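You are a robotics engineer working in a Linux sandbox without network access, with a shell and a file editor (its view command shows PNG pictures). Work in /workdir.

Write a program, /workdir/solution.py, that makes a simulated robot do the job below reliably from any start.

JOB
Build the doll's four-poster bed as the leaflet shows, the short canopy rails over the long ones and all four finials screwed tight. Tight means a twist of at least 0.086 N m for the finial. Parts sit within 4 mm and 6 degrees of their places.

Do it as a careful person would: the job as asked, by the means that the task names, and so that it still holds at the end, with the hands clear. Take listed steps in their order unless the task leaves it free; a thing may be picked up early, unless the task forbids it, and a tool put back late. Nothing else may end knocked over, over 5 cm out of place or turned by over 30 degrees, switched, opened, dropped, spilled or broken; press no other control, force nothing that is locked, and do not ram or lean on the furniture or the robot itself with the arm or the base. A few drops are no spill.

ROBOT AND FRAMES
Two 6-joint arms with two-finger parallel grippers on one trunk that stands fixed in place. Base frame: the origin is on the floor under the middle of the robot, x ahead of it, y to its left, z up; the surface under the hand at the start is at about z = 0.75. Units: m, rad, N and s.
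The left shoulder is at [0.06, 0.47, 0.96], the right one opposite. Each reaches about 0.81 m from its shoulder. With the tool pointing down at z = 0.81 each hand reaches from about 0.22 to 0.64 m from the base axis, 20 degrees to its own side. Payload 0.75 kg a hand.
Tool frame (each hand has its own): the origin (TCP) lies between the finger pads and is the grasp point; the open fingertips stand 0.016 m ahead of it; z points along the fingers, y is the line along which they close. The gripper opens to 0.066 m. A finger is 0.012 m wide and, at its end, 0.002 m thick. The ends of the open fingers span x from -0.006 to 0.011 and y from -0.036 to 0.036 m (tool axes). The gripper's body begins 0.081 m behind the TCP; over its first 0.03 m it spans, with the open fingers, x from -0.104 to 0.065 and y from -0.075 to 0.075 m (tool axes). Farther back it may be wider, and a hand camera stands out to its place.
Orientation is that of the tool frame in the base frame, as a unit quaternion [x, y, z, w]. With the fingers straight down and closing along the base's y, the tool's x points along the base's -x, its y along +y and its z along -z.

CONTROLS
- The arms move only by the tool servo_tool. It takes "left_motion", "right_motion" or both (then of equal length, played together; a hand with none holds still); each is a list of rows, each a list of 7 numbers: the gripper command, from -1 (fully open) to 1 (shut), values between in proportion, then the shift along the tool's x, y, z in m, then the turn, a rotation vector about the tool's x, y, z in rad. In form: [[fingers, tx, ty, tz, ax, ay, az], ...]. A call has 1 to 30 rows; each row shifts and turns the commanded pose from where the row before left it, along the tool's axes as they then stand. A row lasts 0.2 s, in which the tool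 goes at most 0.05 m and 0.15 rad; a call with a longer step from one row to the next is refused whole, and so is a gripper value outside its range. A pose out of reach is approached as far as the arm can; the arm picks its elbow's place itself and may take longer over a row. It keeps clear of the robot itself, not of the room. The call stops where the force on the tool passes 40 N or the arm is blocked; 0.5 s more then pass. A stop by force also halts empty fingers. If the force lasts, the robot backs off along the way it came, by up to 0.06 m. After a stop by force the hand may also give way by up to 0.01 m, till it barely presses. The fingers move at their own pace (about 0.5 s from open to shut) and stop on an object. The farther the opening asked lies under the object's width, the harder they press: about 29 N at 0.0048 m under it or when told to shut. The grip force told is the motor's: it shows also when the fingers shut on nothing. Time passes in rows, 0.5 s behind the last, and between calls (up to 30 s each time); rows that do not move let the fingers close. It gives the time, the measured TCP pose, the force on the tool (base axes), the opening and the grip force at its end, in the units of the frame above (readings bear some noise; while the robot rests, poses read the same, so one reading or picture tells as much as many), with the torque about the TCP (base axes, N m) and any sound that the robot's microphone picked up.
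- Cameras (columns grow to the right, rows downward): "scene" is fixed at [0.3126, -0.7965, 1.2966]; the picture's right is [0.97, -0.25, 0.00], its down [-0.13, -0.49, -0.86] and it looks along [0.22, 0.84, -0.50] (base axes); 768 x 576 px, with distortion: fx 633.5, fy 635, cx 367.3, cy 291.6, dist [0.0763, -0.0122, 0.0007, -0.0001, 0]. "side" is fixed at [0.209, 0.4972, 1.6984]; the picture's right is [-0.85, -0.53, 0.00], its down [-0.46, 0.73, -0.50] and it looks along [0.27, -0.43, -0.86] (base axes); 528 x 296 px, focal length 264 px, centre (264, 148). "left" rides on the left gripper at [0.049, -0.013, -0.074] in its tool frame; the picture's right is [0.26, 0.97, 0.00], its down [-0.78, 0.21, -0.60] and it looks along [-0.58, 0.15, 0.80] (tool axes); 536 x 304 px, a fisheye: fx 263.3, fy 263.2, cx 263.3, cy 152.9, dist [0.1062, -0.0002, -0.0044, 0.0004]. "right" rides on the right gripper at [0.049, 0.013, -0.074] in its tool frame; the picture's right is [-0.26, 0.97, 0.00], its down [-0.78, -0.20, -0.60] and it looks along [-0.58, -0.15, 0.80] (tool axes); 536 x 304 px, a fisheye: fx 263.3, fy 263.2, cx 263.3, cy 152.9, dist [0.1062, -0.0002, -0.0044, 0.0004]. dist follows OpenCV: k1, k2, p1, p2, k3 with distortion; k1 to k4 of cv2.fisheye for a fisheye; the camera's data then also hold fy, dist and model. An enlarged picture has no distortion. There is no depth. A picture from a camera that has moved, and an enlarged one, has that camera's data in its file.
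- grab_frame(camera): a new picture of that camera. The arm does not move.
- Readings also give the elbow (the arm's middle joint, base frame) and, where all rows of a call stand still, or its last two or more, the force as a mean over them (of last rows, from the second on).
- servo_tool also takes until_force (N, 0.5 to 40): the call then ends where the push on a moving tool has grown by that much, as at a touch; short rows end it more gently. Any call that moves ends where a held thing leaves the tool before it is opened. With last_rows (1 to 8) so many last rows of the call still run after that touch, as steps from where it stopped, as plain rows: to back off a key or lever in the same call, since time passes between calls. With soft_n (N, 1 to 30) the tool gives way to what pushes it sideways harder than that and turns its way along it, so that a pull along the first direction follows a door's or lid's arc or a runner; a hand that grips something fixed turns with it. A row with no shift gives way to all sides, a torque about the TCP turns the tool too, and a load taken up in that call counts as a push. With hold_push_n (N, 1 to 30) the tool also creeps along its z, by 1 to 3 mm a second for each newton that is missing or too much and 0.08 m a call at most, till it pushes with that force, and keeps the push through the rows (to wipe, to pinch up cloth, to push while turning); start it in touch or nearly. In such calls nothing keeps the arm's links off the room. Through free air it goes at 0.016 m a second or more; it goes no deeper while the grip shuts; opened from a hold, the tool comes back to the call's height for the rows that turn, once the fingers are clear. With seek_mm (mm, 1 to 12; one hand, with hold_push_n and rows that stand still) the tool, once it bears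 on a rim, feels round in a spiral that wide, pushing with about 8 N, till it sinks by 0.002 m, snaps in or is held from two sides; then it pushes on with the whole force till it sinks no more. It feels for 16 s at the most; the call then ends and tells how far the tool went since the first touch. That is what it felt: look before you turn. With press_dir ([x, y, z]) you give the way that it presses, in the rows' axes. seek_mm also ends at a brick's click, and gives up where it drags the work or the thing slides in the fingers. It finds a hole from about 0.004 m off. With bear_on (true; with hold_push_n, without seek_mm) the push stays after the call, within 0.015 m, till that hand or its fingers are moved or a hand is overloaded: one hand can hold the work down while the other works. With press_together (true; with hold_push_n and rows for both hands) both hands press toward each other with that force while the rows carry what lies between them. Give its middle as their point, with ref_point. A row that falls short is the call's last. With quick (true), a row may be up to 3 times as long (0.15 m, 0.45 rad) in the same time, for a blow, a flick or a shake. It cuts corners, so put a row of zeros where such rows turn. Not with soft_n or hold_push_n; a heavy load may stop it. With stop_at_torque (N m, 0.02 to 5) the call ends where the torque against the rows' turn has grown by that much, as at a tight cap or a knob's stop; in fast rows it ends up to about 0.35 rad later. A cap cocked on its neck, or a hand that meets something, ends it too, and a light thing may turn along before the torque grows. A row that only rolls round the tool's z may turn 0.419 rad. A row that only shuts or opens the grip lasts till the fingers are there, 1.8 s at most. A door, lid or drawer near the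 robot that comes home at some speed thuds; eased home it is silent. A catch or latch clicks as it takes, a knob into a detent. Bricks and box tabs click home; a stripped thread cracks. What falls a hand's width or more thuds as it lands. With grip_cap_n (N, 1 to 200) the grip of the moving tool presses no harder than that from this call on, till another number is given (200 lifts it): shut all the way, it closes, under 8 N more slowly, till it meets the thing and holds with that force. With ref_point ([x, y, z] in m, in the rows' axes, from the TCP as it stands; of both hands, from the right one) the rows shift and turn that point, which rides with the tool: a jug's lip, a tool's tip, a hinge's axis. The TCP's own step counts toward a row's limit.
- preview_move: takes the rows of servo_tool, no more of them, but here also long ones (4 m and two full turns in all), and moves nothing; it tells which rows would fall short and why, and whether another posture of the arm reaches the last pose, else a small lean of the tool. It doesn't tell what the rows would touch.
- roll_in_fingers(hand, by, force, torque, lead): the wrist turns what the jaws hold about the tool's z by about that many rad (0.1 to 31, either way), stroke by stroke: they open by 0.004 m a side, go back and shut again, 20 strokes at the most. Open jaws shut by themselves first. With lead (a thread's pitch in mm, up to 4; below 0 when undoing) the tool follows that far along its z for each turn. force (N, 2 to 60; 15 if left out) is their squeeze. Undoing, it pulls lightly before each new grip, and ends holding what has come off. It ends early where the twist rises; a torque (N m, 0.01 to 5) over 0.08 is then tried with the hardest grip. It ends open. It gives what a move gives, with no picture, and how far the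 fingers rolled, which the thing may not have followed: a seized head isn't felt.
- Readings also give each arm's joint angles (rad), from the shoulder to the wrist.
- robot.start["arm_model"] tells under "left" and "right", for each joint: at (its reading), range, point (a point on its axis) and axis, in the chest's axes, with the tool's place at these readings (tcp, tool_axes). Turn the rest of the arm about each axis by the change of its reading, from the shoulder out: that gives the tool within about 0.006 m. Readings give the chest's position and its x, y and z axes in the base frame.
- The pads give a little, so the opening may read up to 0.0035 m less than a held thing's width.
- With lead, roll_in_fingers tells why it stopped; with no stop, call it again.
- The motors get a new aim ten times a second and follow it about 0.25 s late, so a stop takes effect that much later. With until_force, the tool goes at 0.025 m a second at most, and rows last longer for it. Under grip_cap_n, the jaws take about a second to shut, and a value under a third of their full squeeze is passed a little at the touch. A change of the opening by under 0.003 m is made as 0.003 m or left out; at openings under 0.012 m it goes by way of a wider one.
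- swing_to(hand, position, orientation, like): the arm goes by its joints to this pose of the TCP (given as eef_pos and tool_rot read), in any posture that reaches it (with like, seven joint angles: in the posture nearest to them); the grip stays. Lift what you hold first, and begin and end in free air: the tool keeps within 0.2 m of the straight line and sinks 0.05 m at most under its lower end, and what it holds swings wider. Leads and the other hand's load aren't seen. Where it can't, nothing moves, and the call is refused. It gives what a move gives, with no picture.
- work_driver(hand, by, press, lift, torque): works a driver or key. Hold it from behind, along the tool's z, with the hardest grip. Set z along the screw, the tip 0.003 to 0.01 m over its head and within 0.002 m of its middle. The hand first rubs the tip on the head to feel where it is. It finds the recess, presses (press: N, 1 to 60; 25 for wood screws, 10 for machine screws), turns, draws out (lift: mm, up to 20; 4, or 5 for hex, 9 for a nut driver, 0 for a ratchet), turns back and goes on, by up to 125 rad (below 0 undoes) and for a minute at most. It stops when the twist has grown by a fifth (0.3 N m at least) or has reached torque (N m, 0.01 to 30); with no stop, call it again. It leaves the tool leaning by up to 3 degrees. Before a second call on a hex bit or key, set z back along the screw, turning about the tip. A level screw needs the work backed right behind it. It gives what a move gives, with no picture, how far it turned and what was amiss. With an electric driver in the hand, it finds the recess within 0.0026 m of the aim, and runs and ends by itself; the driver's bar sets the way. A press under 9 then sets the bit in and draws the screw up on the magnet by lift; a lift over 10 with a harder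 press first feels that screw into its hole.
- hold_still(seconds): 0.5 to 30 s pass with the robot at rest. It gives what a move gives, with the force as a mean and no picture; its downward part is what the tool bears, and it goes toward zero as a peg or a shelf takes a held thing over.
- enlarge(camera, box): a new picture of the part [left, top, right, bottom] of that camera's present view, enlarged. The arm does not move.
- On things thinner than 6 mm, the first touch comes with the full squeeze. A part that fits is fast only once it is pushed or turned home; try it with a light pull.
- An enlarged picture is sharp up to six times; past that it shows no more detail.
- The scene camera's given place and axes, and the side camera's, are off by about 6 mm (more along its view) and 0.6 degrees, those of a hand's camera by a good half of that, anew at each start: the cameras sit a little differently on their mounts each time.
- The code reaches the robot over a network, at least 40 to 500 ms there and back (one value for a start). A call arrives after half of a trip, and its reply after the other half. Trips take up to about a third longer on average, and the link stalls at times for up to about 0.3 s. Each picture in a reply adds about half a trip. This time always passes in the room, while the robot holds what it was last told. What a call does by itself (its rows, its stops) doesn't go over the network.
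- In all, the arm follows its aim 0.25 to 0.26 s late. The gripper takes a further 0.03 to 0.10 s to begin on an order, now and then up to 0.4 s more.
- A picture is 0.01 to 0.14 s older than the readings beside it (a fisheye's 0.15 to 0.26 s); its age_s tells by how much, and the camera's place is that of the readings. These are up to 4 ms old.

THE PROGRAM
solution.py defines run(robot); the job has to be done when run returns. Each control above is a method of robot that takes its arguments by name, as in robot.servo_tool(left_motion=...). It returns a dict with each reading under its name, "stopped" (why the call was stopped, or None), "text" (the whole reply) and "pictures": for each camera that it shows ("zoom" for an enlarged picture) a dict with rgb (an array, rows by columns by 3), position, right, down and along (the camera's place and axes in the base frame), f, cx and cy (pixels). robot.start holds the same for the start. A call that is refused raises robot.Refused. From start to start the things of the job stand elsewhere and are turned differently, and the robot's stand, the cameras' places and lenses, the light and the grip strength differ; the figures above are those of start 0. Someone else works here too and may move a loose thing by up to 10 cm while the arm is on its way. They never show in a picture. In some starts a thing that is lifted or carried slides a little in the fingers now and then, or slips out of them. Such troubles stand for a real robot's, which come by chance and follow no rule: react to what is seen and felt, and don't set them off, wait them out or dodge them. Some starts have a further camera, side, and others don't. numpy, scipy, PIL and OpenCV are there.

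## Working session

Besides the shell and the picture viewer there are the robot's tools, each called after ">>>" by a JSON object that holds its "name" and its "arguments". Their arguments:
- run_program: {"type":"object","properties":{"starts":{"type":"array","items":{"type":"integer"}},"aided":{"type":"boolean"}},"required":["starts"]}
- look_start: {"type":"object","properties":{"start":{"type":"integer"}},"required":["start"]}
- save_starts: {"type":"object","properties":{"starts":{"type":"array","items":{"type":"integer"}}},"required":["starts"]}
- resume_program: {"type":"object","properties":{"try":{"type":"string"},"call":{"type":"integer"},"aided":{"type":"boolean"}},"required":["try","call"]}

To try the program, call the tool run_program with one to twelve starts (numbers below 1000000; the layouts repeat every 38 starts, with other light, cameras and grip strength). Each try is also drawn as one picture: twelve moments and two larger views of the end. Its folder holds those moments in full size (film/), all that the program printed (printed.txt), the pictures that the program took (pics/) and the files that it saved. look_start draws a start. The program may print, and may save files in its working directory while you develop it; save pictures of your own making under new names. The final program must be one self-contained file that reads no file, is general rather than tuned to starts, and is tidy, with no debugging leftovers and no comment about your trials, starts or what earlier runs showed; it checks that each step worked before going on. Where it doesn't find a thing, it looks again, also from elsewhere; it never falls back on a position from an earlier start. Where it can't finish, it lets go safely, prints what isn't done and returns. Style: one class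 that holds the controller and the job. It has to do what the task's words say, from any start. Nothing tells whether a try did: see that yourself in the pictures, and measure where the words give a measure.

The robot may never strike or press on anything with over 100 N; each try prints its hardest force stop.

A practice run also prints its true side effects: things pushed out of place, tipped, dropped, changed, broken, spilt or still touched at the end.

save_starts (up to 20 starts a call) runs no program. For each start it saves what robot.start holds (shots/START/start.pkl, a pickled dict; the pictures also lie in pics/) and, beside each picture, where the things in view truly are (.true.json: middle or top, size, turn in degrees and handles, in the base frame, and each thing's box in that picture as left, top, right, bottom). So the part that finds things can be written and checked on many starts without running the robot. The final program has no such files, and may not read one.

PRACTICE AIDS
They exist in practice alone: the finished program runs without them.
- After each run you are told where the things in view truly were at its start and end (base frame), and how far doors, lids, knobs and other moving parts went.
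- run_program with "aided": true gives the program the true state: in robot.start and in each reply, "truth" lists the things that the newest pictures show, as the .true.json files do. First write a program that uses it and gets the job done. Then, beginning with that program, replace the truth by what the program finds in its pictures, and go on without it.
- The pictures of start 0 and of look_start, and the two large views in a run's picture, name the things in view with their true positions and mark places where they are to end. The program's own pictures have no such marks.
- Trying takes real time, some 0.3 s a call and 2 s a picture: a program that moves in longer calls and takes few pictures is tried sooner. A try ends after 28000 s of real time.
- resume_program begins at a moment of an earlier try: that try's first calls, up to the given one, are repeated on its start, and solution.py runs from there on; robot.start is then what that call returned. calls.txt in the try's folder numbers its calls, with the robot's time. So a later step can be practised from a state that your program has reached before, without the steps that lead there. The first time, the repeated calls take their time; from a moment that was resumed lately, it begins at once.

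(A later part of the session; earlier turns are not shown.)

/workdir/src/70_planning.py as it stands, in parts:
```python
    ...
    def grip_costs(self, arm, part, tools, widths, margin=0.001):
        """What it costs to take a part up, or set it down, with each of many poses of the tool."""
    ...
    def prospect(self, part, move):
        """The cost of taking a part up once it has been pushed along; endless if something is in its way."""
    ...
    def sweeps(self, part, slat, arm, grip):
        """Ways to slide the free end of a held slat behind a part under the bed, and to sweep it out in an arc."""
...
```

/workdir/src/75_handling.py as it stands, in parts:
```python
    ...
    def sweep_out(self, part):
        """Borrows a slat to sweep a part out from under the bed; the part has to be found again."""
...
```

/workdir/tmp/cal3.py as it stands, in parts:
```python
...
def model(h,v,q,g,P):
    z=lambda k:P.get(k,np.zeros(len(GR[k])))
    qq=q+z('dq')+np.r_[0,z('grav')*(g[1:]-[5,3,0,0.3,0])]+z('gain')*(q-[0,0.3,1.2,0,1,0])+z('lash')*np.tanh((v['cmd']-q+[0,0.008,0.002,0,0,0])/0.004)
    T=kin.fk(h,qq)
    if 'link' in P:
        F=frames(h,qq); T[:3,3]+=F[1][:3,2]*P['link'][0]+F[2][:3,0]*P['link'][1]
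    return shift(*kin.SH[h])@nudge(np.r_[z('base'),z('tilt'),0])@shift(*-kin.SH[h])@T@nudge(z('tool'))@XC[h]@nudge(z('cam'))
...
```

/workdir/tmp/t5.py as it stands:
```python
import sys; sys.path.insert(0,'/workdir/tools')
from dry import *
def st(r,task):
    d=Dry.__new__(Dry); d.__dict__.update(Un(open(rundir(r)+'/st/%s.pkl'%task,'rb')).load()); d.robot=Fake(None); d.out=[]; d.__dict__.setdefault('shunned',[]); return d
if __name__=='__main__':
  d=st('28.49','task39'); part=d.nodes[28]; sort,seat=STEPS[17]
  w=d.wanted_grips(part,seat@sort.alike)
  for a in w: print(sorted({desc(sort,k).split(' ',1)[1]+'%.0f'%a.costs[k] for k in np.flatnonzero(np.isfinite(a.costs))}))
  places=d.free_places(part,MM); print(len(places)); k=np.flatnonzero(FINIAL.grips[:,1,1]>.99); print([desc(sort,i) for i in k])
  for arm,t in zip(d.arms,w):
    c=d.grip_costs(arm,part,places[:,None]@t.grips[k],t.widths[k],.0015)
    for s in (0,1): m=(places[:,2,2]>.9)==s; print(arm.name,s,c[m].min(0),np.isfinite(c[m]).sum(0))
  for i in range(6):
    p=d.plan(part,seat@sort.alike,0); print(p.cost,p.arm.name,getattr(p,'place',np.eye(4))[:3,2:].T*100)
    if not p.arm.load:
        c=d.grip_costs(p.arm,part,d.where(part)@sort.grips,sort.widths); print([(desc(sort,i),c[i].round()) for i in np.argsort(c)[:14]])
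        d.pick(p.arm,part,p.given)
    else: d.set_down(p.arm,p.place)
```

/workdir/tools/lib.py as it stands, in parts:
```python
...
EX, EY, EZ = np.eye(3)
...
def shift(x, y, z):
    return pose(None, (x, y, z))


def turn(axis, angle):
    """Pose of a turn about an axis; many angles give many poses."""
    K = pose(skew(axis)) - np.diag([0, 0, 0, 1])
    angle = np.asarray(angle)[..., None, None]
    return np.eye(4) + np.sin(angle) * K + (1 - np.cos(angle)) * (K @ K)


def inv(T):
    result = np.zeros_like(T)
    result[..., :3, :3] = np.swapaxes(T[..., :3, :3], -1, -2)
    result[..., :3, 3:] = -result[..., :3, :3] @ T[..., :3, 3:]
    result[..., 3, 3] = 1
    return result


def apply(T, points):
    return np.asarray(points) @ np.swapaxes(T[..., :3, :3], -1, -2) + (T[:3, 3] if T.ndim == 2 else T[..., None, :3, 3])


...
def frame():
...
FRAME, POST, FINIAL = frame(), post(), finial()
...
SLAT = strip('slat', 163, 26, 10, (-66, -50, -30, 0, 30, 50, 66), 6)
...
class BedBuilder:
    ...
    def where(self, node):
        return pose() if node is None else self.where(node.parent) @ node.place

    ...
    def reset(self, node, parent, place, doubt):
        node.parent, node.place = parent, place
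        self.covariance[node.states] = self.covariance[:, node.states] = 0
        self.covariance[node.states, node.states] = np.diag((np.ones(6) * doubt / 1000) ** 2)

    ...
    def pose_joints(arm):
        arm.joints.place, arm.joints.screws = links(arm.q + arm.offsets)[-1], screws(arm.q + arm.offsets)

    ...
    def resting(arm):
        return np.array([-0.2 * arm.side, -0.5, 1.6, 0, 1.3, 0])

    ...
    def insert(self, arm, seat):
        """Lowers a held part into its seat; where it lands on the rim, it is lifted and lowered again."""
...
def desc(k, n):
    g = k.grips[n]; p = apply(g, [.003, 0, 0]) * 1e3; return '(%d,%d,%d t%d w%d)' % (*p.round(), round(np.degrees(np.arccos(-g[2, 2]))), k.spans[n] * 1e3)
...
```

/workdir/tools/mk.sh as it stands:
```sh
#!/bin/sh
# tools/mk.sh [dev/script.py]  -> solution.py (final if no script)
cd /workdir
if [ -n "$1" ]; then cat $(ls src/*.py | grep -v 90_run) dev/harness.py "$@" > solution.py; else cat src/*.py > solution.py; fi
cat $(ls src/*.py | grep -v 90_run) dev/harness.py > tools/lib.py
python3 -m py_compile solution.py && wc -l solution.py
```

```bash
cd /workdir && tools/mk.sh >/dev/null && cat > tmp/sw.py <<'E'
import sys; sys.path.insert(0,'/workdir/tmp')
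from t5 import *
d=st(sys.argv[1],'task19'); f=next(x for x in d.finials if x.parent is not d.frame)
for a in d.arms: a.q=d.resting(a); d.pose_joints(a)
ends = np.flatnonzero((SLAT.spans == SLAT.widths[0]) & (np.abs(SLAT.grips[:, 0, 3]) > 0.055))
print(d.frame.place[:3,3], len(ends))
ch=d.sweep_out(f)
for c,arm,slat,k in ch:
    costs=d.grip_costs(arm, slat, d.where(slat) @ SLAT.grips[ends], .026)
    print(arm.name,slat.place[0,3].round(2),'%.1f'%c,desc(SLAT,k),[desc(SLAT,ends[i])[1:-5]+':%.0f'%costs[i] for i in np.argsort(costs)[:6]])
for x,y in [(30,-65),(-90,-80),(0,-30),(0,10),(100,0),(-110,40),(0,50)]:
    d.reset(f,None,d.frame.place@shift(x/1e3,y/1e3,0)@turn(EZ,1.)@FINIAL.rests[1],1); t=time.process_time(); o=[]
    for arm in d.arms:
        c,_,slat,k=min((e for e in ch if e[1] is arm),key=lambda e:e[0])
        ws=sorted(d.sweeps(f,slat,arm,SLAT.grips[k]),key=lambda w:w.cost)
        o+=[arm.name,len(ws)]+['%.0f+%.0f%s'%(w.cost,d.prospect(f,w.move),(apply(inv(d.frame.place)@w.move@f.place,FINIAL.model.middle)[:2]*1e3).round()) for w in ws[:2]]
    print(x,y,*o,'%.0fs'%(time.process_time()-t))
E
python3 tmp/sw.py 32.90
```

```text
[0.5 0.1 0.8] 114
left 0.09 inf (-62,0,10 t40 w26) ['-62,0,10 t40:inf', '-62,0,11 t30:inf', '-62,0,11 t30:inf', '-64,0,12 t20:inf', '-64,0,12 t20:inf', '-65,0,12 t10:inf']
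left -0.09 inf (-62,0,10 t40 w26) ['-61,0,11 t60:61', '-62,0,10 t40:inf', '-62,0,11 t30:inf', '-62,0,11 t30:inf', '-64,0,12 t20:inf', '-65,0,12 t10:inf']
left 0.03 7.5 (-58,0,15 t40 w26) ['-58,0,15 t40:3', '-54,0,10 t40:47', '-60,0,13 t50:62', '-62,0,10 t40:inf', '-64,0,12 t20:inf', '-62,0,11 t30:inf']
left -0.03 28.6 (-58,0,15 t40 w26) ['-58,0,15 t40:24', '-54,0,10 t40:50', '-60,0,13 t50:65', '-62,0,10 t40:inf', '-64,0,12 t20:inf', '-62,0,11 t30:inf']
right 0.09 inf (-62,0,10 t40 w26) ['-62,0,10 t40:inf', '-62,0,11 t30:inf', '-62,0,11 t30:inf', '-64,0,12 t20:inf', '-64,0,12 t20:inf', '-65,0,12 t10:inf']
right -0.09 inf (-62,0,10 t40 w26) ['-62,0,10 t40:inf', '-62,0,11 t30:inf', '-62,0,11 t30:inf', '-64,0,12 t20:inf', '-64,0,12 t20:inf', '-65,0,12 t10:inf']
right 0.03 inf (-62,0,10 t40 w26) ['-62,0,10 t40:inf', '-62,0,11 t30:inf', '-62,0,11 t30:inf', '-64,0,12 t20:inf', '-64,0,12 t20:inf', '-65,0,12 t10:inf']
right -0.03 inf (-62,0,10 t40 w26) ['-62,0,10 t40:inf', '-62,0,11 t30:inf', '-62,0,11 t30:inf', '-64,0,12 t20:inf', '-64,0,12 t20:inf', '-65,0,12 t10:inf']
30 -65 left 0 right 0 15s
-90 -80 left 15 11+60[-95. -97.] 13+60[-93. -90.] right 0 10s
0 -30 left 0 right 0 12s
0 10 left 0 right 0 19s
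100 0 left 0 right 0 13s
-110 40 left 21 15+inf[-129.   83.] 16+inf[-120.   80.] right 0 12s
0 50 left 0 right 0 16s
```

```bash
cd /workdir && ls && ls src tools dev keep && wc -l src/*.py && df -h . && du -sh runs && free -m
```

```text
__pycache__
dev
keep
pics
runs
shots
solution.py
src
start0
tmp
tools
dev:
cfg.json
drop.py
fin1.py
fin2.py
fin3.py
fin4.py
fin5.py
harness.py
job.py
peek.py
survey.py
tq.py

keep:
029_52
029_53
029_54
029_55
029_56
029_57
final_v8.py

src:
10_geom.py
15_arm.py
20_models.py
25_pictures.py
30_belief.py
40_seeing.py
50_moving.py
60_survey.py
70_planning.py
75_handling.py
76_fitting.py
77_screwing.py
80_job.py
90_run.py

tools:
ba.py
band.py
bashow.sh
dims.py
drops.sh
dry.py
ed.py
fit0.py
kin.py
lay.py
lib.py
mk.sh
mont.py
mot.py
off.py
ov.sh
plot.py
pm.py
step.sh
summ.py
tight.py
tr.py
   265 src/10_geom.py
   114 src/15_arm.py
   160 src/20_models.py
   144 src/25_pictures.py
   147 src/30_belief.py
   245 src/40_seeing.py
   202 src/50_moving.py
   200 src/60_survey.py
   190 src/70_planning.py
   156 src/75_handling.py
   113 src/76_fitting.py
    69 src/77_screwing.py
   126 src/80_job.py
     4 src/90_run.py
  2135 total
Filesystem      Size  Used Avail Use% Mounted on
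/dev/vda        252G  5.6G   76G   7% /
4.1G	runs
               total        used        free      shared  buff/cache   available
Mem:            3984         368        3465          13         394        3616
Swap:              0           0           0
```

```bash
cd /workdir && diff -ru tmp/src_v8 src | head -400
```

```text
diff -ru tmp/src_v8/40_seeing.py src/40_seeing.py
--- tmp/src_v8/40_seeing.py	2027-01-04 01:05:29.826712120 +0000
+++ src/40_seeing.py	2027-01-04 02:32:12.279850288 +0000
@@ -230,14 +230,16 @@
     def holder(self, thing):
         return next((arm for arm in self.arms if arm.load is thing), None)
 
-    def viewpoints(self, arm, target, distances, rises, clear=0.025):
-        """Joint angles, in free air, from which the hand's camera sees a point over its fingertips."""
-        count = 2500
+    def viewpoints(self, arm, target, distances, rises):
+        """Joint angles, in free air and well off the other arm, from which a hand's camera sees a point."""
+        count, other = 2500, self.other(arm)
         aims = (shift(*target) @ turn(EZ, self.random.uniform(-np.pi, np.pi, count))
                 @ turn(EY, np.pi / 2 + np.radians(self.random.uniform(*rises, count)))
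                 @ turn(EZ, self.random.uniform(-np.pi, np.pi, count)))
         aims[:, :3, 3] -= aims[:, :3, 2] * self.random.uniform(*distances, (count, 1))
         q = self.reach(arm, aims @ turn(EX, -0.42) @ inv(arm.camera.place))
         chosen = np.flatnonzero(self.within_range(q) & (q[:, 4] > 0.35))[:250]
-        chosen = chosen[self.clearance(arm, q[chosen], WIDEST) > clear]
+        balls = self.balls(arm, q[chosen], WIDEST)
+        apart = gap_between(balls, self.balls(other, other.q, other.opening))
+        chosen = chosen[(self.room(balls) > 0.025) & (apart > 0.055)]
         return q[chosen], aims[chosen, :3, 3]
diff -ru tmp/src_v8/60_survey.py src/60_survey.py
--- tmp/src_v8/60_survey.py	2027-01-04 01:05:29.826423104 +0000
+++ src/60_survey.py	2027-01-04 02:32:12.282232739 +0000
@@ -7,13 +7,17 @@
 
     def look_from(self, arm, points, distances, rises, postures):
         """Takes a hand where it sees some points well, unlike some earlier postures, and gives its picture."""
-        q, eyes = self.viewpoints(arm, (points.min(0) + points.max(0)) / 2, distances, rises)
+        middle = (points.min(0) + points.max(0)) / 2
+        q, eyes = self.viewpoints(arm, middle, distances, rises)
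         if not len(q):
             return None
         other = self.other(arm)
         in_the_way = self.balls(other, other.q, other.opening)
         sights = np.pad(np.linspace(eyes, points.mean(0), 12, axis=1), ((0, 0), (0, 0), (0, 1)))
         cost = 0.15 * np.abs(q - arm.q).max(1) - 10 * np.minimum(gap_between(sights, in_the_way), 0.1)
+        if self.outside(middle) < 0.03 and middle[2] < TABLE + 0.02:
+            for point in apply(spins(5), [(0.008, 0, 0)])[:, 0] + (*middle[:2], TABLE + 0.012):
+                cost += 0.5 * (self.cast(point, eyes - point, self.family(self.frame))[0] < 1)
         if postures and self.surveyed:
             earlier = (self.tool_at(arm, np.array(postures)) @ arm.camera.place)[:, :3, 3]
             cost -= 2 * np.minimum(np.linalg.norm(eyes[:, None] - earlier, axis=2).min(1) / distances[1], 0.7)
@@ -32,6 +36,10 @@
             self.observe(view, base)
         return view
 
+    def outside(self, point):
+        """How far a point lies outside the bed's outline on the table; below zero within it."""
+        return (np.abs(apply(inv(self.where(self.frame)), point)) - FRAME.model.bounds[1])[:2].max()
+
     def extent(self, thing):
         return np.vstack([self.corners(member) for member in self.family(thing)])
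 
diff -ru tmp/src_v8/70_planning.py src/70_planning.py
--- tmp/src_v8/70_planning.py	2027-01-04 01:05:29.826606286 +0000
+++ src/70_planning.py	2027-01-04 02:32:12.284624371 +0000
@@ -101,17 +101,23 @@
         costs += self.peril(part, places) + 100 * (apply(places, [part.kind.model.middle])[:, 0, 2] - TABLE)
         return Record(cost=costs.min() + 12, given=a, place=places[costs.argmin()], taker=None) if len(costs) else None
 
+    def prospect(self, part, move):
+        """The cost of taking a part up once it has been pushed along; endless if something is in its way."""
+        sort, place = part.kind, move @ self.where(part)
+        before, after = self.room(moved(np.array([self.where(part), place]), sort.model.balls), [part])
+        if after < min(before, 0) - 3 * MM:
+            return np.inf
+        cost = min(self.grip_costs(arm, part, place @ sort.approaches, sort.spans).min() for arm in self.arms)
+        return min(cost, 3 * CRAMPED) + 3 * self.peril(part, place)
+
     def pushes(self, part):
         """Ways to push a part along with the fingertips, the cheaper the better it can be taken afterward."""
-        sort, place, count = part.kind, self.where(part), 300
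-        balls, middle = moved(place, sort.model.balls), apply(place, sort.model.middle)
+        middle, count = apply(self.where(part), part.kind.model.middle), 300
         for ahead in (turn(EZ, self.random.random()) @ spins(24))[:, :3, 0]:
             move = shift(*ahead * self.random.uniform(0.025, 0.06))
-            if self.room(moved(move, balls), [part]) < min(self.room(balls, [part]), 0) - 3 * MM:
+            onward = self.prospect(part, move)
+            if np.isinf(onward):
                 continue
-            tools = move @ place @ sort.approaches
-            onward = min(self.grip_costs(arm, part, tools, sort.spans).min() for arm in self.arms)
-            onward = min(onward, 3 * CRAMPED) + 3 * self.peril(part, move @ place)
             rays = ahead + np.outer(self.random.uniform(-0.012, 0.012, count), EZ)
             depths = self.cast(middle - ahead, rays, [part])[0]
             rear = depths < depths.min() + 4 * MM
@@ -127,6 +133,26 @@
                 for k in np.flatnonzero(clear & np.isfinite(costs) & (np.ptp(q, axis=0).max(-1) < 0.8)):
                     yield Record(cost=costs[k] + onward, arm=arm, start=starts[k], end=ends[k])
 
+    def sweeps(self, part, slat, arm, grip):
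+        """Ways to slide the free end of a held slat behind a part under the bed, and to sweep it out in an arc."""
+        middle = apply(self.where(part), part.kind.model.middle)
+        tip_first = shift(SLAT.model.bounds[0, 0], 0, 0) @ turn(EZ, np.pi * (grip[0, 3] > 0))
+        for yaw, dip, radius, length in self.random.uniform((-2, 0, 0.08, -0.2), (2, 0.12, 0.3, 0.2), (2000, 4)):
+            heading = shift(*middle[:2], TABLE) @ turn(EZ, yaw)
+            beside = heading @ shift(0.022, -0.032 * np.sign(length), 0.005) @ turn(EY, dip)
+            pivot = heading @ shift(-radius, 0, 0)
+            arc = pivot @ turn(EZ, np.linspace(0, length / radius, 30)) @ inv(pivot)
+            slide = [beside]
+            while self.outside(slide[0][:3, 3]) < 0.02:
+                slide.insert(0, slide[0] @ shift(-0.008, 0, 0))
+            places = np.r_[slide, arc @ beside] @ tip_first
+            q = self.reach(arm, places @ grip)
+            cost = self.awkwardness(q).max() + 300 * max(0, 0.04 - self.outside(apply(arc[-1], middle)))
+            if (np.isfinite(cost) and np.abs(np.diff(q, axis=0)).max() < 0.3
+                    and self.room(moved(places[::-2], SLAT.model.balls), [part, slat]).min() > 3 * MM
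+                    and self.room(self.balls(arm, q[::-2], 0.03), [slat]).min() > 3 * MM):
+                yield Record(cost=cost, arm=arm, path=q, move=arc[-1])
+
     def wanted_grips(self, part, seats):
         """For each arm and grip, the cost of getting a part into one of some seats, if need be by the other arm."""
         sort = part.kind
diff -ru tmp/src_v8/75_handling.py src/75_handling.py
--- tmp/src_v8/75_handling.py	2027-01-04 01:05:29.826690530 +0000
+++ src/75_handling.py	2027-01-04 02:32:12.285279407 +0000
@@ -120,6 +120,20 @@
             self.glide(way.arm, way.end, pace=0.004, free=False)
             self.glide(way.arm, way.end @ BACK)
 
+    def best_sweep(self, part, slat, arm, grip):
+        ways = sorted(self.sweeps(part, slat, arm, grip), key=lambda way: way.cost)[:8]
+        ways = [Record(cost=way.cost + self.prospect(part, way.move), path=way.path) for way in ways]
+        return min(ways + [Record(cost=np.inf)], key=lambda way: way.cost)
+
+    def sweep_out(self, part):
+        """Borrows a slat to sweep a part out from under the bed; the part has to be found again."""
+        ends = np.flatnonzero((SLAT.spans == SLAT.widths[0]) & (np.abs(SLAT.grips[:, 0, 3]) > 0.06))
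+        choices = []
+        for arm, slat in itertools.product(self.arms, [thing for thing in self.things if thing.kind is SLAT]):
+            costs = self.grip_costs(arm, slat, self.where(slat) @ SLAT.grips[ends], SLAT.widths[0]) + SLAT.costs[ends]
+            choices.append((costs.min(), arm, slat, ends[costs.argmin()]))
+        return choices
+
     def fetch(self, parts, seats):
         """Gets one of some parts into a hand so that it can go into a seat; gives the arm and that seat."""
         for moves in range(8):
diff -ru tmp/src_v8/80_job.py src/80_job.py
--- tmp/src_v8/80_job.py	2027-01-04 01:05:29.826333701 +0000
+++ src/80_job.py	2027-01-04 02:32:12.283519911 +0000
@@ -56,7 +56,8 @@
             self.release(arm)
         elif self.clearance(arm, arm.q, arm.opening) < 0.008:
             tool = self.where(arm.tool)
-            self.glide(arm, shift(0, 0, arm.load.kind.entry + HOVER) @ tool if arm.load else tool @ BACK, pace=0.006)
+            clear = shift(0, 0, arm.load.kind.entry + HOVER) @ tool if arm.load else tool @ BACK
+            self.attempt('draw a hand back', self.glide, arm, clear, 0.006)
 
     def check_load(self, arm):
         """Sees how a part lies in the fingers; if it can't be made out, it is put down and looked for there."""
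@@ -70,10 +71,10 @@
         self.lose(part)
 
     def recover(self):
-        """After a setback: frees the hands and finds out where everything is now."""
-        for arm in sorted(self.arms, key=lambda arm: arm.load is not None):
+        """After a setback: takes the hands away, the freer one first, and finds out where everything is now."""
+        for arm in sorted(self.arms, key=lambda arm: bool(arm.load) - self.room(self.balls(arm, arm.q, arm.opening))):
             self.withdraw(arm)
-        self.rest()
+            self.rest([arm])
         for arm in self.arms:
             if arm.load:
                 self.check_load(arm)
```

```bash
cd /workdir && cat src/30_belief.py src/40_seeing.py
```

```text
class BedBuilder:
    """Controls both arms and builds the bed.

    All poses hang in one tree (arms, cameras, trays, parts) and share one covariance, so that each
    picture corrects the arms' own errors as well as the places of the things that it shows.
    """

    def __init__(self, robot):
        self.robot = robot
        self.random = np.random.default_rng(0)
        self.nodes, self.things, self.covariance = [], [], np.zeros((0, 0))
        self.arms = [self.add_arm('left', 1), self.add_arm('right', -1)]
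        self.frame, *self.trays = self.bases = [self.add_thing(sort, None, pose(), 0) for sort in [FRAME] + TRAYS]
        for tray in self.trays:
            for sort, place in tray.kind.contents:
                self.add_thing(sort, tray, place, (1, 1, 0.5, 10, 10, 10))
        self.finials = [self.add_thing(FINIAL, None, pose(), 0) for _ in CORNERS]
        self.keep_outs = [self.add_node(None, pose(), 0, kind=ROBOT_STAND),
                          self.add_node(self.trays[2], shift(-0.306, 0.062, 0), 0, kind=LEAFLET)]
        self.hidden, self.tight, self.shunned, self.surveyed, self.checked = [], [], [], False, False
        self.read(robot.start)

    # ------------------------------------------------------------ what is believed

    def add_node(self, parent, place, doubt, **more):
        """A pose in its parent's axes; doubts are given in mm and mrad."""
        number = len(self.nodes)
        node = Record(number=number, parent=parent, place=place, screws=np.eye(6),
                      states=slice(6 * number, 6 * number + 6), **more)
        self.covariance = block_diag(self.covariance, np.diag((np.ones(6) * doubt / 1000) ** 2))
        self.nodes.append(node)
        return node

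    def add_arm(self, name, side):
        shoulder = SHOULDER * (1, side, 1)
        base = self.add_node(None, shift(*shoulder), (6, 6, 1.5, 7, 7, 1))
        joints = self.add_node(base, pose(), (18, 10, 8, 50, 30, 35))
        tool = self.add_node(joints, pose(), 0)
        camera = self.add_node(tool, CAMERA_MOUNTS[name], (3.5, 3, 5, 5, 5, 4))
        lens = {key: self.robot.start['pictures'][name][key] for key in ('f', 'cx', 'cy', 'dist')}
        lens['size'] = self.robot.start['pictures'][name]['rgb'].shape[1::-1]
        return Record(name=name, side=side, shoulder=shoulder, signs=np.array([-side, 1, 1, -side, 1, -side]),
                      base=base, joints=joints, tool=tool, camera=camera, lens=lens,
                      offsets=np.zeros(6), q=np.zeros(6), aim=None, opening=WIDEST, grip=WIDEST, load=None)

    def add_thing(self, sort, parent, place, doubt):
        self.things.append(self.add_node(parent, place, doubt, kind=sort))
        return self.things[-1]

    def other(self, arm):
        return self.arms[arm is self.arms[0]]

    def where(self, node):
        return pose() if node is None else self.where(node.parent) @ node.place

    def family(self, thing):
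        return [thing] + [other for other in self.things if other.parent is thing]

    def sensitivity(self, node):
        """How a node's pose in the base frame changes with all the states."""
        if node is None:
            return np.zeros((6, len(self.covariance)))
        rates = self.sensitivity(node.parent)
        rates[:, node.states] = adjoint(self.where(node)) @ node.screws
        return rates

    def relation(self, node, reference):
        """How a node's pose against another changes with all the states, in the node's own axes."""
        return adjoint(inv(self.where(node))) @ (self.sensitivity(node) - self.sensitivity(reference))

    def attach(self, node, parent):
        change = np.eye(len(self.covariance))
        change[node.states] = self.relation(node, parent)
        self.covariance = change @ self.covariance @ change.T
        node.place, node.parent = inv(self.where(parent)) @ self.where(node), parent

    def looseness(self, node, doubt, about=None):
        """The covariance of a node that may have moved about a pose (else about its middle, in base axes)."""
        if about is None:
            about = shift(*apply(self.where(node), node.kind.model.middle))
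        root = adjoint(inv(self.where(node)) @ about) * np.divide(doubt, 1000)
        return root @ root.T

    def loosen(self, node, doubt, about=None):
        self.covariance[node.states, node.states] += self.looseness(node, doubt, about)

    def reset(self, node, parent, place, doubt):
        node.parent, node.place = parent, place
        self.covariance[node.states] = self.covariance[:, node.states] = 0
        self.covariance[node.states, node.states] = np.diag((np.ones(6) * doubt / 1000) ** 2)

    def learn(self, rates, information, pull):
        """Takes in a measurement of one relation, given in information form."""
        shared = self.covariance @ rates.T
        gain = shared @ np.linalg.inv(np.eye(6) + information @ rates @ shared)
        change = gain @ pull
        self.covariance -= gain @ information @ shared.T
        self.covariance = (self.covariance + self.covariance.T) / 2 + np.diag((0.06 * change) ** 2)
        for node in self.nodes:
            node.place = node.place @ nudge(change[node.states])
        for arm in self.arms:
            arm.offsets = arm.offsets + change[arm.joints.states]
            self.pose_joints(arm)

    def assume(self, node, reference, place, doubt, about=pose()):
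        """Takes in that a node has a place against another, to within a doubt about a pose on the node."""
        information = np.diag((1000 / np.array(doubt)) ** 2)
        miss = twist(inv(self.where(node) @ about) @ self.where(reference) @ place @ about)
        self.learn(adjoint(inv(about)) @ self.relation(node, reference), information, information @ miss)

    def snapshot(self):
        return self.covariance.copy(), [node.place for node in self.nodes], [arm.offsets for arm in self.arms]

    def restore(self, snapshot):
        covariance, places, offsets = snapshot
        self.covariance = covariance.copy()
        for node, place in zip(self.nodes, places):
            node.place = place
        for arm, arm.offsets in zip(self.arms, offsets):
            self.pose_joints(arm)

    @staticmethod
    def pose_joints(arm):
        arm.joints.place, arm.joints.screws = links(arm.q + arm.offsets)[-1], screws(arm.q + arm.offsets)

    def read(self, reply):
        """Takes in the readings of a reply; the tool's pose refines the coarser joint angles."""
        for arm in self.arms:
            q = np.delete(reply[f'{arm.name}_joint angles'], 2) * arm.signs
            tool = pose(Rotation.from_quat(reply[f'{arm.name}_tool_rot']).as_matrix(),
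                        reply[f'{arm.name}_eef_pos'] - arm.shoulder)
            rates, miss = screws(q) / READING_NOISE[:, None], twist(inv(links(q)[-1]) @ tool) / READING_NOISE
            q += np.linalg.solve(rates.T @ rates + np.eye(6) / 0.0006 ** 2, rates.T @ miss)
            fresh = min(1, np.abs(q - arm.q).max() / 0.1)
            if fresh > 0.02:
                kept = np.sqrt(1 - fresh)
                self.covariance[arm.tool.states] *= kept
                self.covariance[:, arm.tool.states] *= kept
                self.covariance[arm.tool.states, arm.tool.states] += fresh * np.diag(POSTURE_NOISE ** 2)
                arm.tool.place = nudge(kept * twist(arm.tool.place))
            arm.q, arm.opening = q, reply[f'{arm.name}_opening']
            if arm.aim is None:
                arm.aim = q + RESTING_LEAD
            self.pose_joints(arm)
        return reply

    # ------------------------------------------------------------ seeing

    def photograph(self, arm, points):
        """An enlarged picture from a hand's camera that takes in some points."""
        local = apply(inv(self.where(arm.camera)), points)
        rays = np.clip(local[:, :2] / np.maximum(local[:, 2:], 0.02), (-1.1, -1.3), (1.1, 0.8))
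        middle = np.clip((rays.min(0) + rays.max(0)) / 2, (-0.7, -0.58), (0.7, 0.58))
        half = max(1.15 * np.abs(rays - middle).max(), 0.06 / max(np.median(local[:, 2]), 0.06), 0.18)
        ends = np.clip(fisheye(arm.lens, middle + [(-half, 0), (half, 0)]), 3, np.subtract(arm.lens['size'], 3))
        box = [int(v) for v in np.r_[ends.min(0) - 2, ends.max(0) + 3]]
        return self.develop(arm, self.robot.enlarge(camera=arm.name, box=box)['pictures']['zoom'])

    def develop(self, arm, picture):
        axes = Rotation.from_matrix(np.transpose([picture[key] for key in ('right', 'down', 'along')])).as_matrix()
        mount = inv(links(arm.q)[-1]) @ pose(axes, picture['position'] - arm.shoulder)
        image = cv2.GaussianBlur(picture['rgb'].astype(np.float32), (0, 0), 0.7)
        view = Record(camera=arm.camera, lens=inv(CAMERA_MOUNTS[arm.name]) @ mount, f=picture['f'], image=image,
                      centre=np.array([picture['cx'], picture['cy']]) - 0.5, size=np.array(image.shape[1::-1]),
                      tones=cv2.transform(np.log(image + 12), TONE_AXES), slopes={})
        balls = np.vstack([self.balls(each, each.q, each.opening) for each in self.arms])
        view.arm_depth = ball_depths(view, moved(inv(self.eye(view)), balls))
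        return view

    def eye(self, view):
        return self.where(view.camera) @ view.lens

    def cast(self, origin, rays, things):
        """How far along each ray a thing is first hit, its material and its number."""
        depth, material, owner = np.full(len(rays), np.inf), np.zeros(len(rays), int), np.full(len(rays), -1)
        for thing in things:
            back = inv(self.where(thing))
            hit, stuff = trace(thing.kind.model, apply(back, origin), rays @ back[:3, :3].T)
            nearer = hit < depth
            depth[nearer], material[nearer], owner[nearer] = hit[nearer], stuff[nearer], thing.number
        return depth, material, owner

    def marks(self, view, group, spacing, alone=False):
        """Where the edges of some things should show, and how they flow as the first of them moves."""
        eye, root, found = self.eye(view), self.where(group[0]), []
        for thing in group:
            T = inv(eye) @ self.where(thing)
            points, tangents, lines = outline(thing.kind.model, inv(T)[:3, 3])
            found.append((apply(T, points), tangents @ T[:3, :3].T, lines + 1000 * thing.number))
        point, tangent, line = map(np.concatenate, zip(*found))
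        pixel = project(view, point)
        marks = Record(point=point, pixel=pixel, line=line, tangent=unit(project(view, point + 1e-4 * tangent) - pixel))
        keep = np.zeros(len(line), bool)
        cell = np.clip(pixel // spacing, -400, 400).astype(int)
        keep[np.unique(line * 10 ** 6 + cell @ (1000, 1), return_index=True)[1]] = True
        if not alone:
            at = np.clip(pixel, 0, view.size - 4).astype(int) // 4
            keep &= (point[:, 2] > 0.02) & ((pixel > 4) & (pixel < view.size - 5)).all(1)
            keep &= view.arm_depth[at[:, 1], at[:, 0]] > np.linalg.norm(point, axis=1)
        marks = subset(marks, keep)
        marks.normal, depth = marks.tangent[:, ::-1] * (-1, 1), marks.point[:, 2]
        marks.scale = view.f / depth
        aside = marks.normal * (1.5 + 0.4 * MM * marks.scale)[:, None]
        rays = sight_rays(view, np.r_[marks.pixel, marks.pixel - aside, marks.pixel + aside]) @ eye[:3, :3].T
        hit, material, owner = (a.reshape(3, -1) for a in self.cast(eye[:3, 3], rays, group if alone else self.things))
        own = owner == marks.line // 1000
        marks.contrast, marks.outward = TONES[material[2]] - TONES[material[1]], own[1] * 1.0 - own[2]
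        T = inv(eye) @ root
        shifts = np.dstack([np.tile(np.eye(2), (len(depth), 1, 1)), -marks.point[:, :2] / depth[:, None]])
        shifts = shifts * marks.scale[:, None, None] @ T[:3, :3]
        marks.flow = np.dstack([shifts, np.cross(apply(inv(T), marks.point)[:, None], shifts)])
        return subset(marks, (hit[0] > depth - 2 * MM) & (own | (hit > depth - 4 * MM)).all(0))

    def match(self, view, thing, doubt, whole=False):
        """Fits a thing's shape to a picture, within a doubt; nothing is believed yet."""
        home, fit = thing.place, None
        marks = self.marks(view, self.family(thing), 9)
        if len(marks.pixel) >= 8:
            step = coarse_step([(view, thinned(marks, 160))], doubt, self.random)
            if np.abs(marks.flow @ step).mean() > 8:
                thing.place = home @ nudge(step)
                marks = self.marks(view, self.family(thing), 9)
                if len(marks.pixel) >= 8:
                    further = coarse_step([(view, thinned(marks, 160))], doubt / 9, self.random)
                    step = twist(nudge(step) @ nudge(further))
            for slack in (2.5, 1.5):
                thing.place = home @ nudge(step)
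                marks = self.marks(view, self.family(thing) if whole else [thing], 5)
                fit = fine_step(view, marks, doubt, step, slack) if len(marks.pixel) >= 12 else None
                step = fit.step if fit else step
        thing.place = home
        return fit

    def observe(self, view, thing):
        """Corrects the beliefs by how a thing shows in a picture, if it fits well enough; gives the fit."""
        rates = self.relation(thing, view.camera)
        fit = self.match(view, thing, rates @ self.covariance @ rates.T)
        if fit and fit.quality > CREDIBLE:
            self.learn(rates, fit.information, fit.pull)
        return fit

    def agreement(self, views, things, least=12):
        """How well some pictures bear out the believed poses of some things, from 0 to 1; None if out of sight."""
        doubt = self.looseness(things[0], (0.1, 0.1, 0.1, 1, 1, 1))
        fits = [fine_step(view, marks, doubt, np.zeros(6), 1)
                for view in views if len((marks := self.marks(view, things, 5)).pixel) >= least]
        return np.average([fit.quality for fit in fits], weights=[len(fit.matched) for fit in fits]) if fits else None

    def track(self, views, thing):
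        """Fits a thing in pictures of one moment, also if it has strayed; gives the agreement."""
        before, outcomes = self.snapshot(), []
        for share, first in [(0, 0)] + list(itertools.product((0.06, 1), range(len(views)))):
            self.restore(before)
            self.suspect(thing, share)
            fits = [fit for view in views[first:] + views[:first] if (fit := self.observe(view, thing))]
            quality, surprise = self.agreement(views, [thing]), max([fit.surprise for fit in fits], default=0)
            if quality is None and not share:
                return None
            merit = (quality or 0) - 0.05 * np.sqrt(share) - 0.002 * surprise ** 2
            outcomes.append((merit, quality or 0, self.snapshot()))
            if merit > 0.76 + 0.04 * bool(share) and surprise < 3.3:
                break
        merit, quality, after = max(outcomes, key=lambda outcome: outcome[0])
        if merit < SURE:
            merit, quality, after = outcomes[0]
        self.restore(after if quality > CREDIBLE else before)
        return quality

    def refit(self, views, part, guess):
        """The pose near a guess that several pictures bear out best, and how well in its weakest direction."""
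        part.place, size = guess, np.ptp(part.kind.model.bounds, axis=0)
        turns = np.minimum(0.02 / np.hypot(np.roll(size, 1), np.roll(size, 2)), 0.4)
        for share in (1, 0.25, 0.03):
            middle = part.place @ shift(*part.kind.model.middle)
            doubt = share * self.looseness(part, (10, 10, 10, *turns * 1000), middle)
            sights = [(view, thinned(marks, 90))
                      for view in views if len((marks := self.marks(view, [part], 6)).pixel) >= 8]
            part.place = part.place @ nudge(coarse_step(sights, doubt, self.random)) if sights else part.place
        borne, wanted, doubt = np.zeros(3), np.full(3, 1e-6), self.looseness(part, (0.7, 0.7, 0.7, 5, 5, 5))
        for view in views:
            marks = self.marks(view, [part], 4)
            if len(marks.pixel) >= 12:
                weights = (np.einsum('ij,ijk->ik', marks.normal, marks.flow[..., :3]) / marks.scale[:, None]) ** 2
                borne += fine_step(view, marks, doubt, np.zeros(6), 1.5).matched @ weights
                wanted += weights.sum(0) + 1
        return Record(place=part.place, proof=(borne / wanted).min() * (self.crowding(part) < 3 * MM))

    def crowding(self, part, lift=0):
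        """How deep a part, if raised a little, would lie in another thing; the trays have slots for all but finials."""
        balls = np.r_[part.kind.model.balls[:, :3], [part.kind.model.middle]]
        balls = np.pad(apply(shift(0, 0, lift) @ self.where(part), balls), ((0, 0), (0, 1)))
        return -self.room(balls, [part] + self.trays * (part.kind is not FINIAL) + self.keep_outs)

    def corners(self, thing):
        return apply(self.where(thing), list(itertools.product(*thing.kind.model.bounds.T)))

    def ground(self, points, things):
        """The height of the table, or of the things on it, under some points."""
        above = np.r_[points[:, :2].mean(0), TABLE + 20]
        depth = self.cast(above, np.c_[points[:, :2], np.full(len(points), TABLE)] - above, things)[0]
        return TABLE + 20 * (1 - np.minimum(depth, 1))

    def novelty(self, view, material):
        """How likely every fourth pixel shows a material that no known thing accounts for."""
        eye, grid = self.eye(view), ray_grid(view)
        known = self.cast(eye[:3, 3], grid.reshape(-1, 3) @ eye[:3, :3].T, self.things)[1] == material
        tones = cv2.resize(view.tones, grid.shape[1::-1], interpolation=cv2.INTER_AREA).reshape(-1, 3)
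        usual, plain = self.random.normal(TONES[material], (0.07, 0.07, 0.15), (100, 3)), view.arm_depth.ravel() > 1
        like, unlike = (np.exp(-cdist(tones, self.random.choice(samples, 300), 'sqeuclidean') / 0.05 ** 2).mean(1)
                        for samples in (np.r_[usual, tones[known & plain]], tones[~known | ~plain]))
        return (like / (like + unlike + 0.002) * ~known).reshape(grid.shape[:2])

    def candidates(self, view, thing, middle, within, count=8):
        """The poses at rest, within an area of the table, where a picture looks most like a thing."""
        sort, group, eye, home = thing.kind, self.family(thing), self.eye(view), (thing.parent, thing.place)
        radius = np.linalg.norm(np.ptp(sort.model.bounds, axis=0)) / 2
        scale = view.f / np.linalg.norm(eye[:3, 3] - (*middle, TABLE))
        level = int(np.clip(np.round(np.log2(scale * sort.grain)), 0, 4))
        pitch = 1.4 * 2 ** level / scale
        x, y = np.broadcast_to(within, 2)
        spots = np.mgrid[-x:x:pitch, -y:y:pitch].reshape(2, -1).T + middle
        supports = [other for other in self.things if other not in group and len(sort.grips) and not self.holder(other)]
        spots = np.c_[spots, self.ground(spots, supports)]
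        seen = project(view, apply(inv(eye), spots))
        spots, found = spots[((seen > 0) & (seen < view.size)).all(1)], []
        if not len(spots):
            return []
        centre = spots.mean(0)
        moves = ((spots - centre) @ eye[:3, :3]).astype(np.float32)
        if supports:
            blank(view, level, self.marks(view, supports, 2 ** level).pixel)
            thing.parent, thing.place = None, pose()
            novel = self.novelty(view, sort.model.materials[0])
        for rest in sort.rests:
            full = 2 * np.pi / (len(sort.alike) if rest[2, 2] > 0.99 else 1)
            for yaw in -np.arange(0, full, min(0.5, 2.5 * pitch / radius)):
                thing.parent, thing.place = None, shift(*centre) @ turn(EZ, yaw) @ rest
                marks = thinned(self.marks(view, group, 4, alone=True), int(np.clip(radius / MM, 30, 90)))
                pixels = project(view, marks.point.astype(np.float32) + moves[:, None])
                score = evidence(view, marks, pixels, level)
                if supports:
                    score += sample(novel, (0.7 * pixels + 0.3 * pixels.mean(1, keepdims=True) - 1.5) / 4).mean((0, 2))
                for _ in range(count):
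                    k = score.argmax()
                    found.append((score[k], shift(*spots[k]) @ turn(EZ, yaw) @ rest))
                    score[np.linalg.norm(spots - spots[k], axis=1) < 0.018] = -1
        (thing.parent, thing.place), view.slopes = home, {}
        best, apart = [], 0.007 + 0.15 * radius
        for _, place in sorted(found, key=lambda entry: -entry[0]):
            if len(best) < count and all(np.abs(apply(place - T, sort.model.corners)).max() > apart for T in best):
                best.append(place)
        return best

    def glints(self, view):
        """Places on the table where a picture shows brass of a finial's size that belongs to no known thing."""
        tone, eye = cv2.GaussianBlur(view.tones[..., 1], (0, 0), 1.2), self.eye(view)
        brass = (tone > np.median(tone[::4, ::4][view.arm_depth > 1]) + 0.2).astype(np.uint8)
        for patch in cv2.findContours(brass, cv2.RETR_EXTERNAL, cv2.CHAIN_APPROX_SIMPLE)[0]:
            cv2.fillConvexPoly(brass, cv2.convexHull(patch), 1)
        thickness = cv2.distanceTransform(brass, cv2.DIST_L2, 5)
        known = [apply(self.where(thing), thing.kind.model.bounds[1] * EZ - 0.012 * EZ)
                 for thing in self.things if thing.kind is POST or thing.kind is FINIAL]
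        spots = []
        for _ in range(20):
            _, radius, _, pixel = cv2.minMaxLoc(thickness)
            cv2.circle(thickness, pixel, int(1.7 * radius), 0, -1)
            ray = unit(eye[:3, :3] @ sight_rays(view, np.array([pixel]))[0])
            away = (TABLE + 0.016 - eye[2, 3]) / min(ray[2], -0.01)
            if (away < 0.75 and 0.0045 < radius * away * (ray @ eye[:3, 2]) / view.f < 0.02
                    and self.cast(eye[:3, 3], ray[None], self.keep_outs)[0] > away
                    and np.linalg.norm(np.cross(known + spots - eye[:3, 3], ray), axis=1).min() > 0.015):
                spots.append(eye[:3, 3] + away * ray)
        return spots

    def holder(self, thing):
        return next((arm for arm in self.arms if arm.load is thing), None)

    def viewpoints(self, arm, target, distances, rises):
        """Joint angles, in free air and well off the other arm, from which a hand's camera sees a point."""
        count, other = 2500, self.other(arm)
        aims = (shift(*target) @ turn(EZ, self.random.uniform(-np.pi, np.pi, count))
                @ turn(EY, np.pi / 2 + np.radians(self.random.uniform(*rises, count)))
                @ turn(EZ, self.random.uniform(-np.pi, np.pi, count)))
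        aims[:, :3, 3] -= aims[:, :3, 2] * self.random.uniform(*distances, (count, 1))
        q = self.reach(arm, aims @ turn(EX, -0.42) @ inv(arm.camera.place))
        chosen = np.flatnonzero(self.within_range(q) & (q[:, 4] > 0.35))[:250]
        balls = self.balls(arm, q[chosen], WIDEST)
        apart = gap_between(balls, self.balls(other, other.q, other.opening))
        chosen = chosen[(self.room(balls) > 0.025) & (apart > 0.055)]
        return q[chosen], aims[chosen, :3, 3]
```

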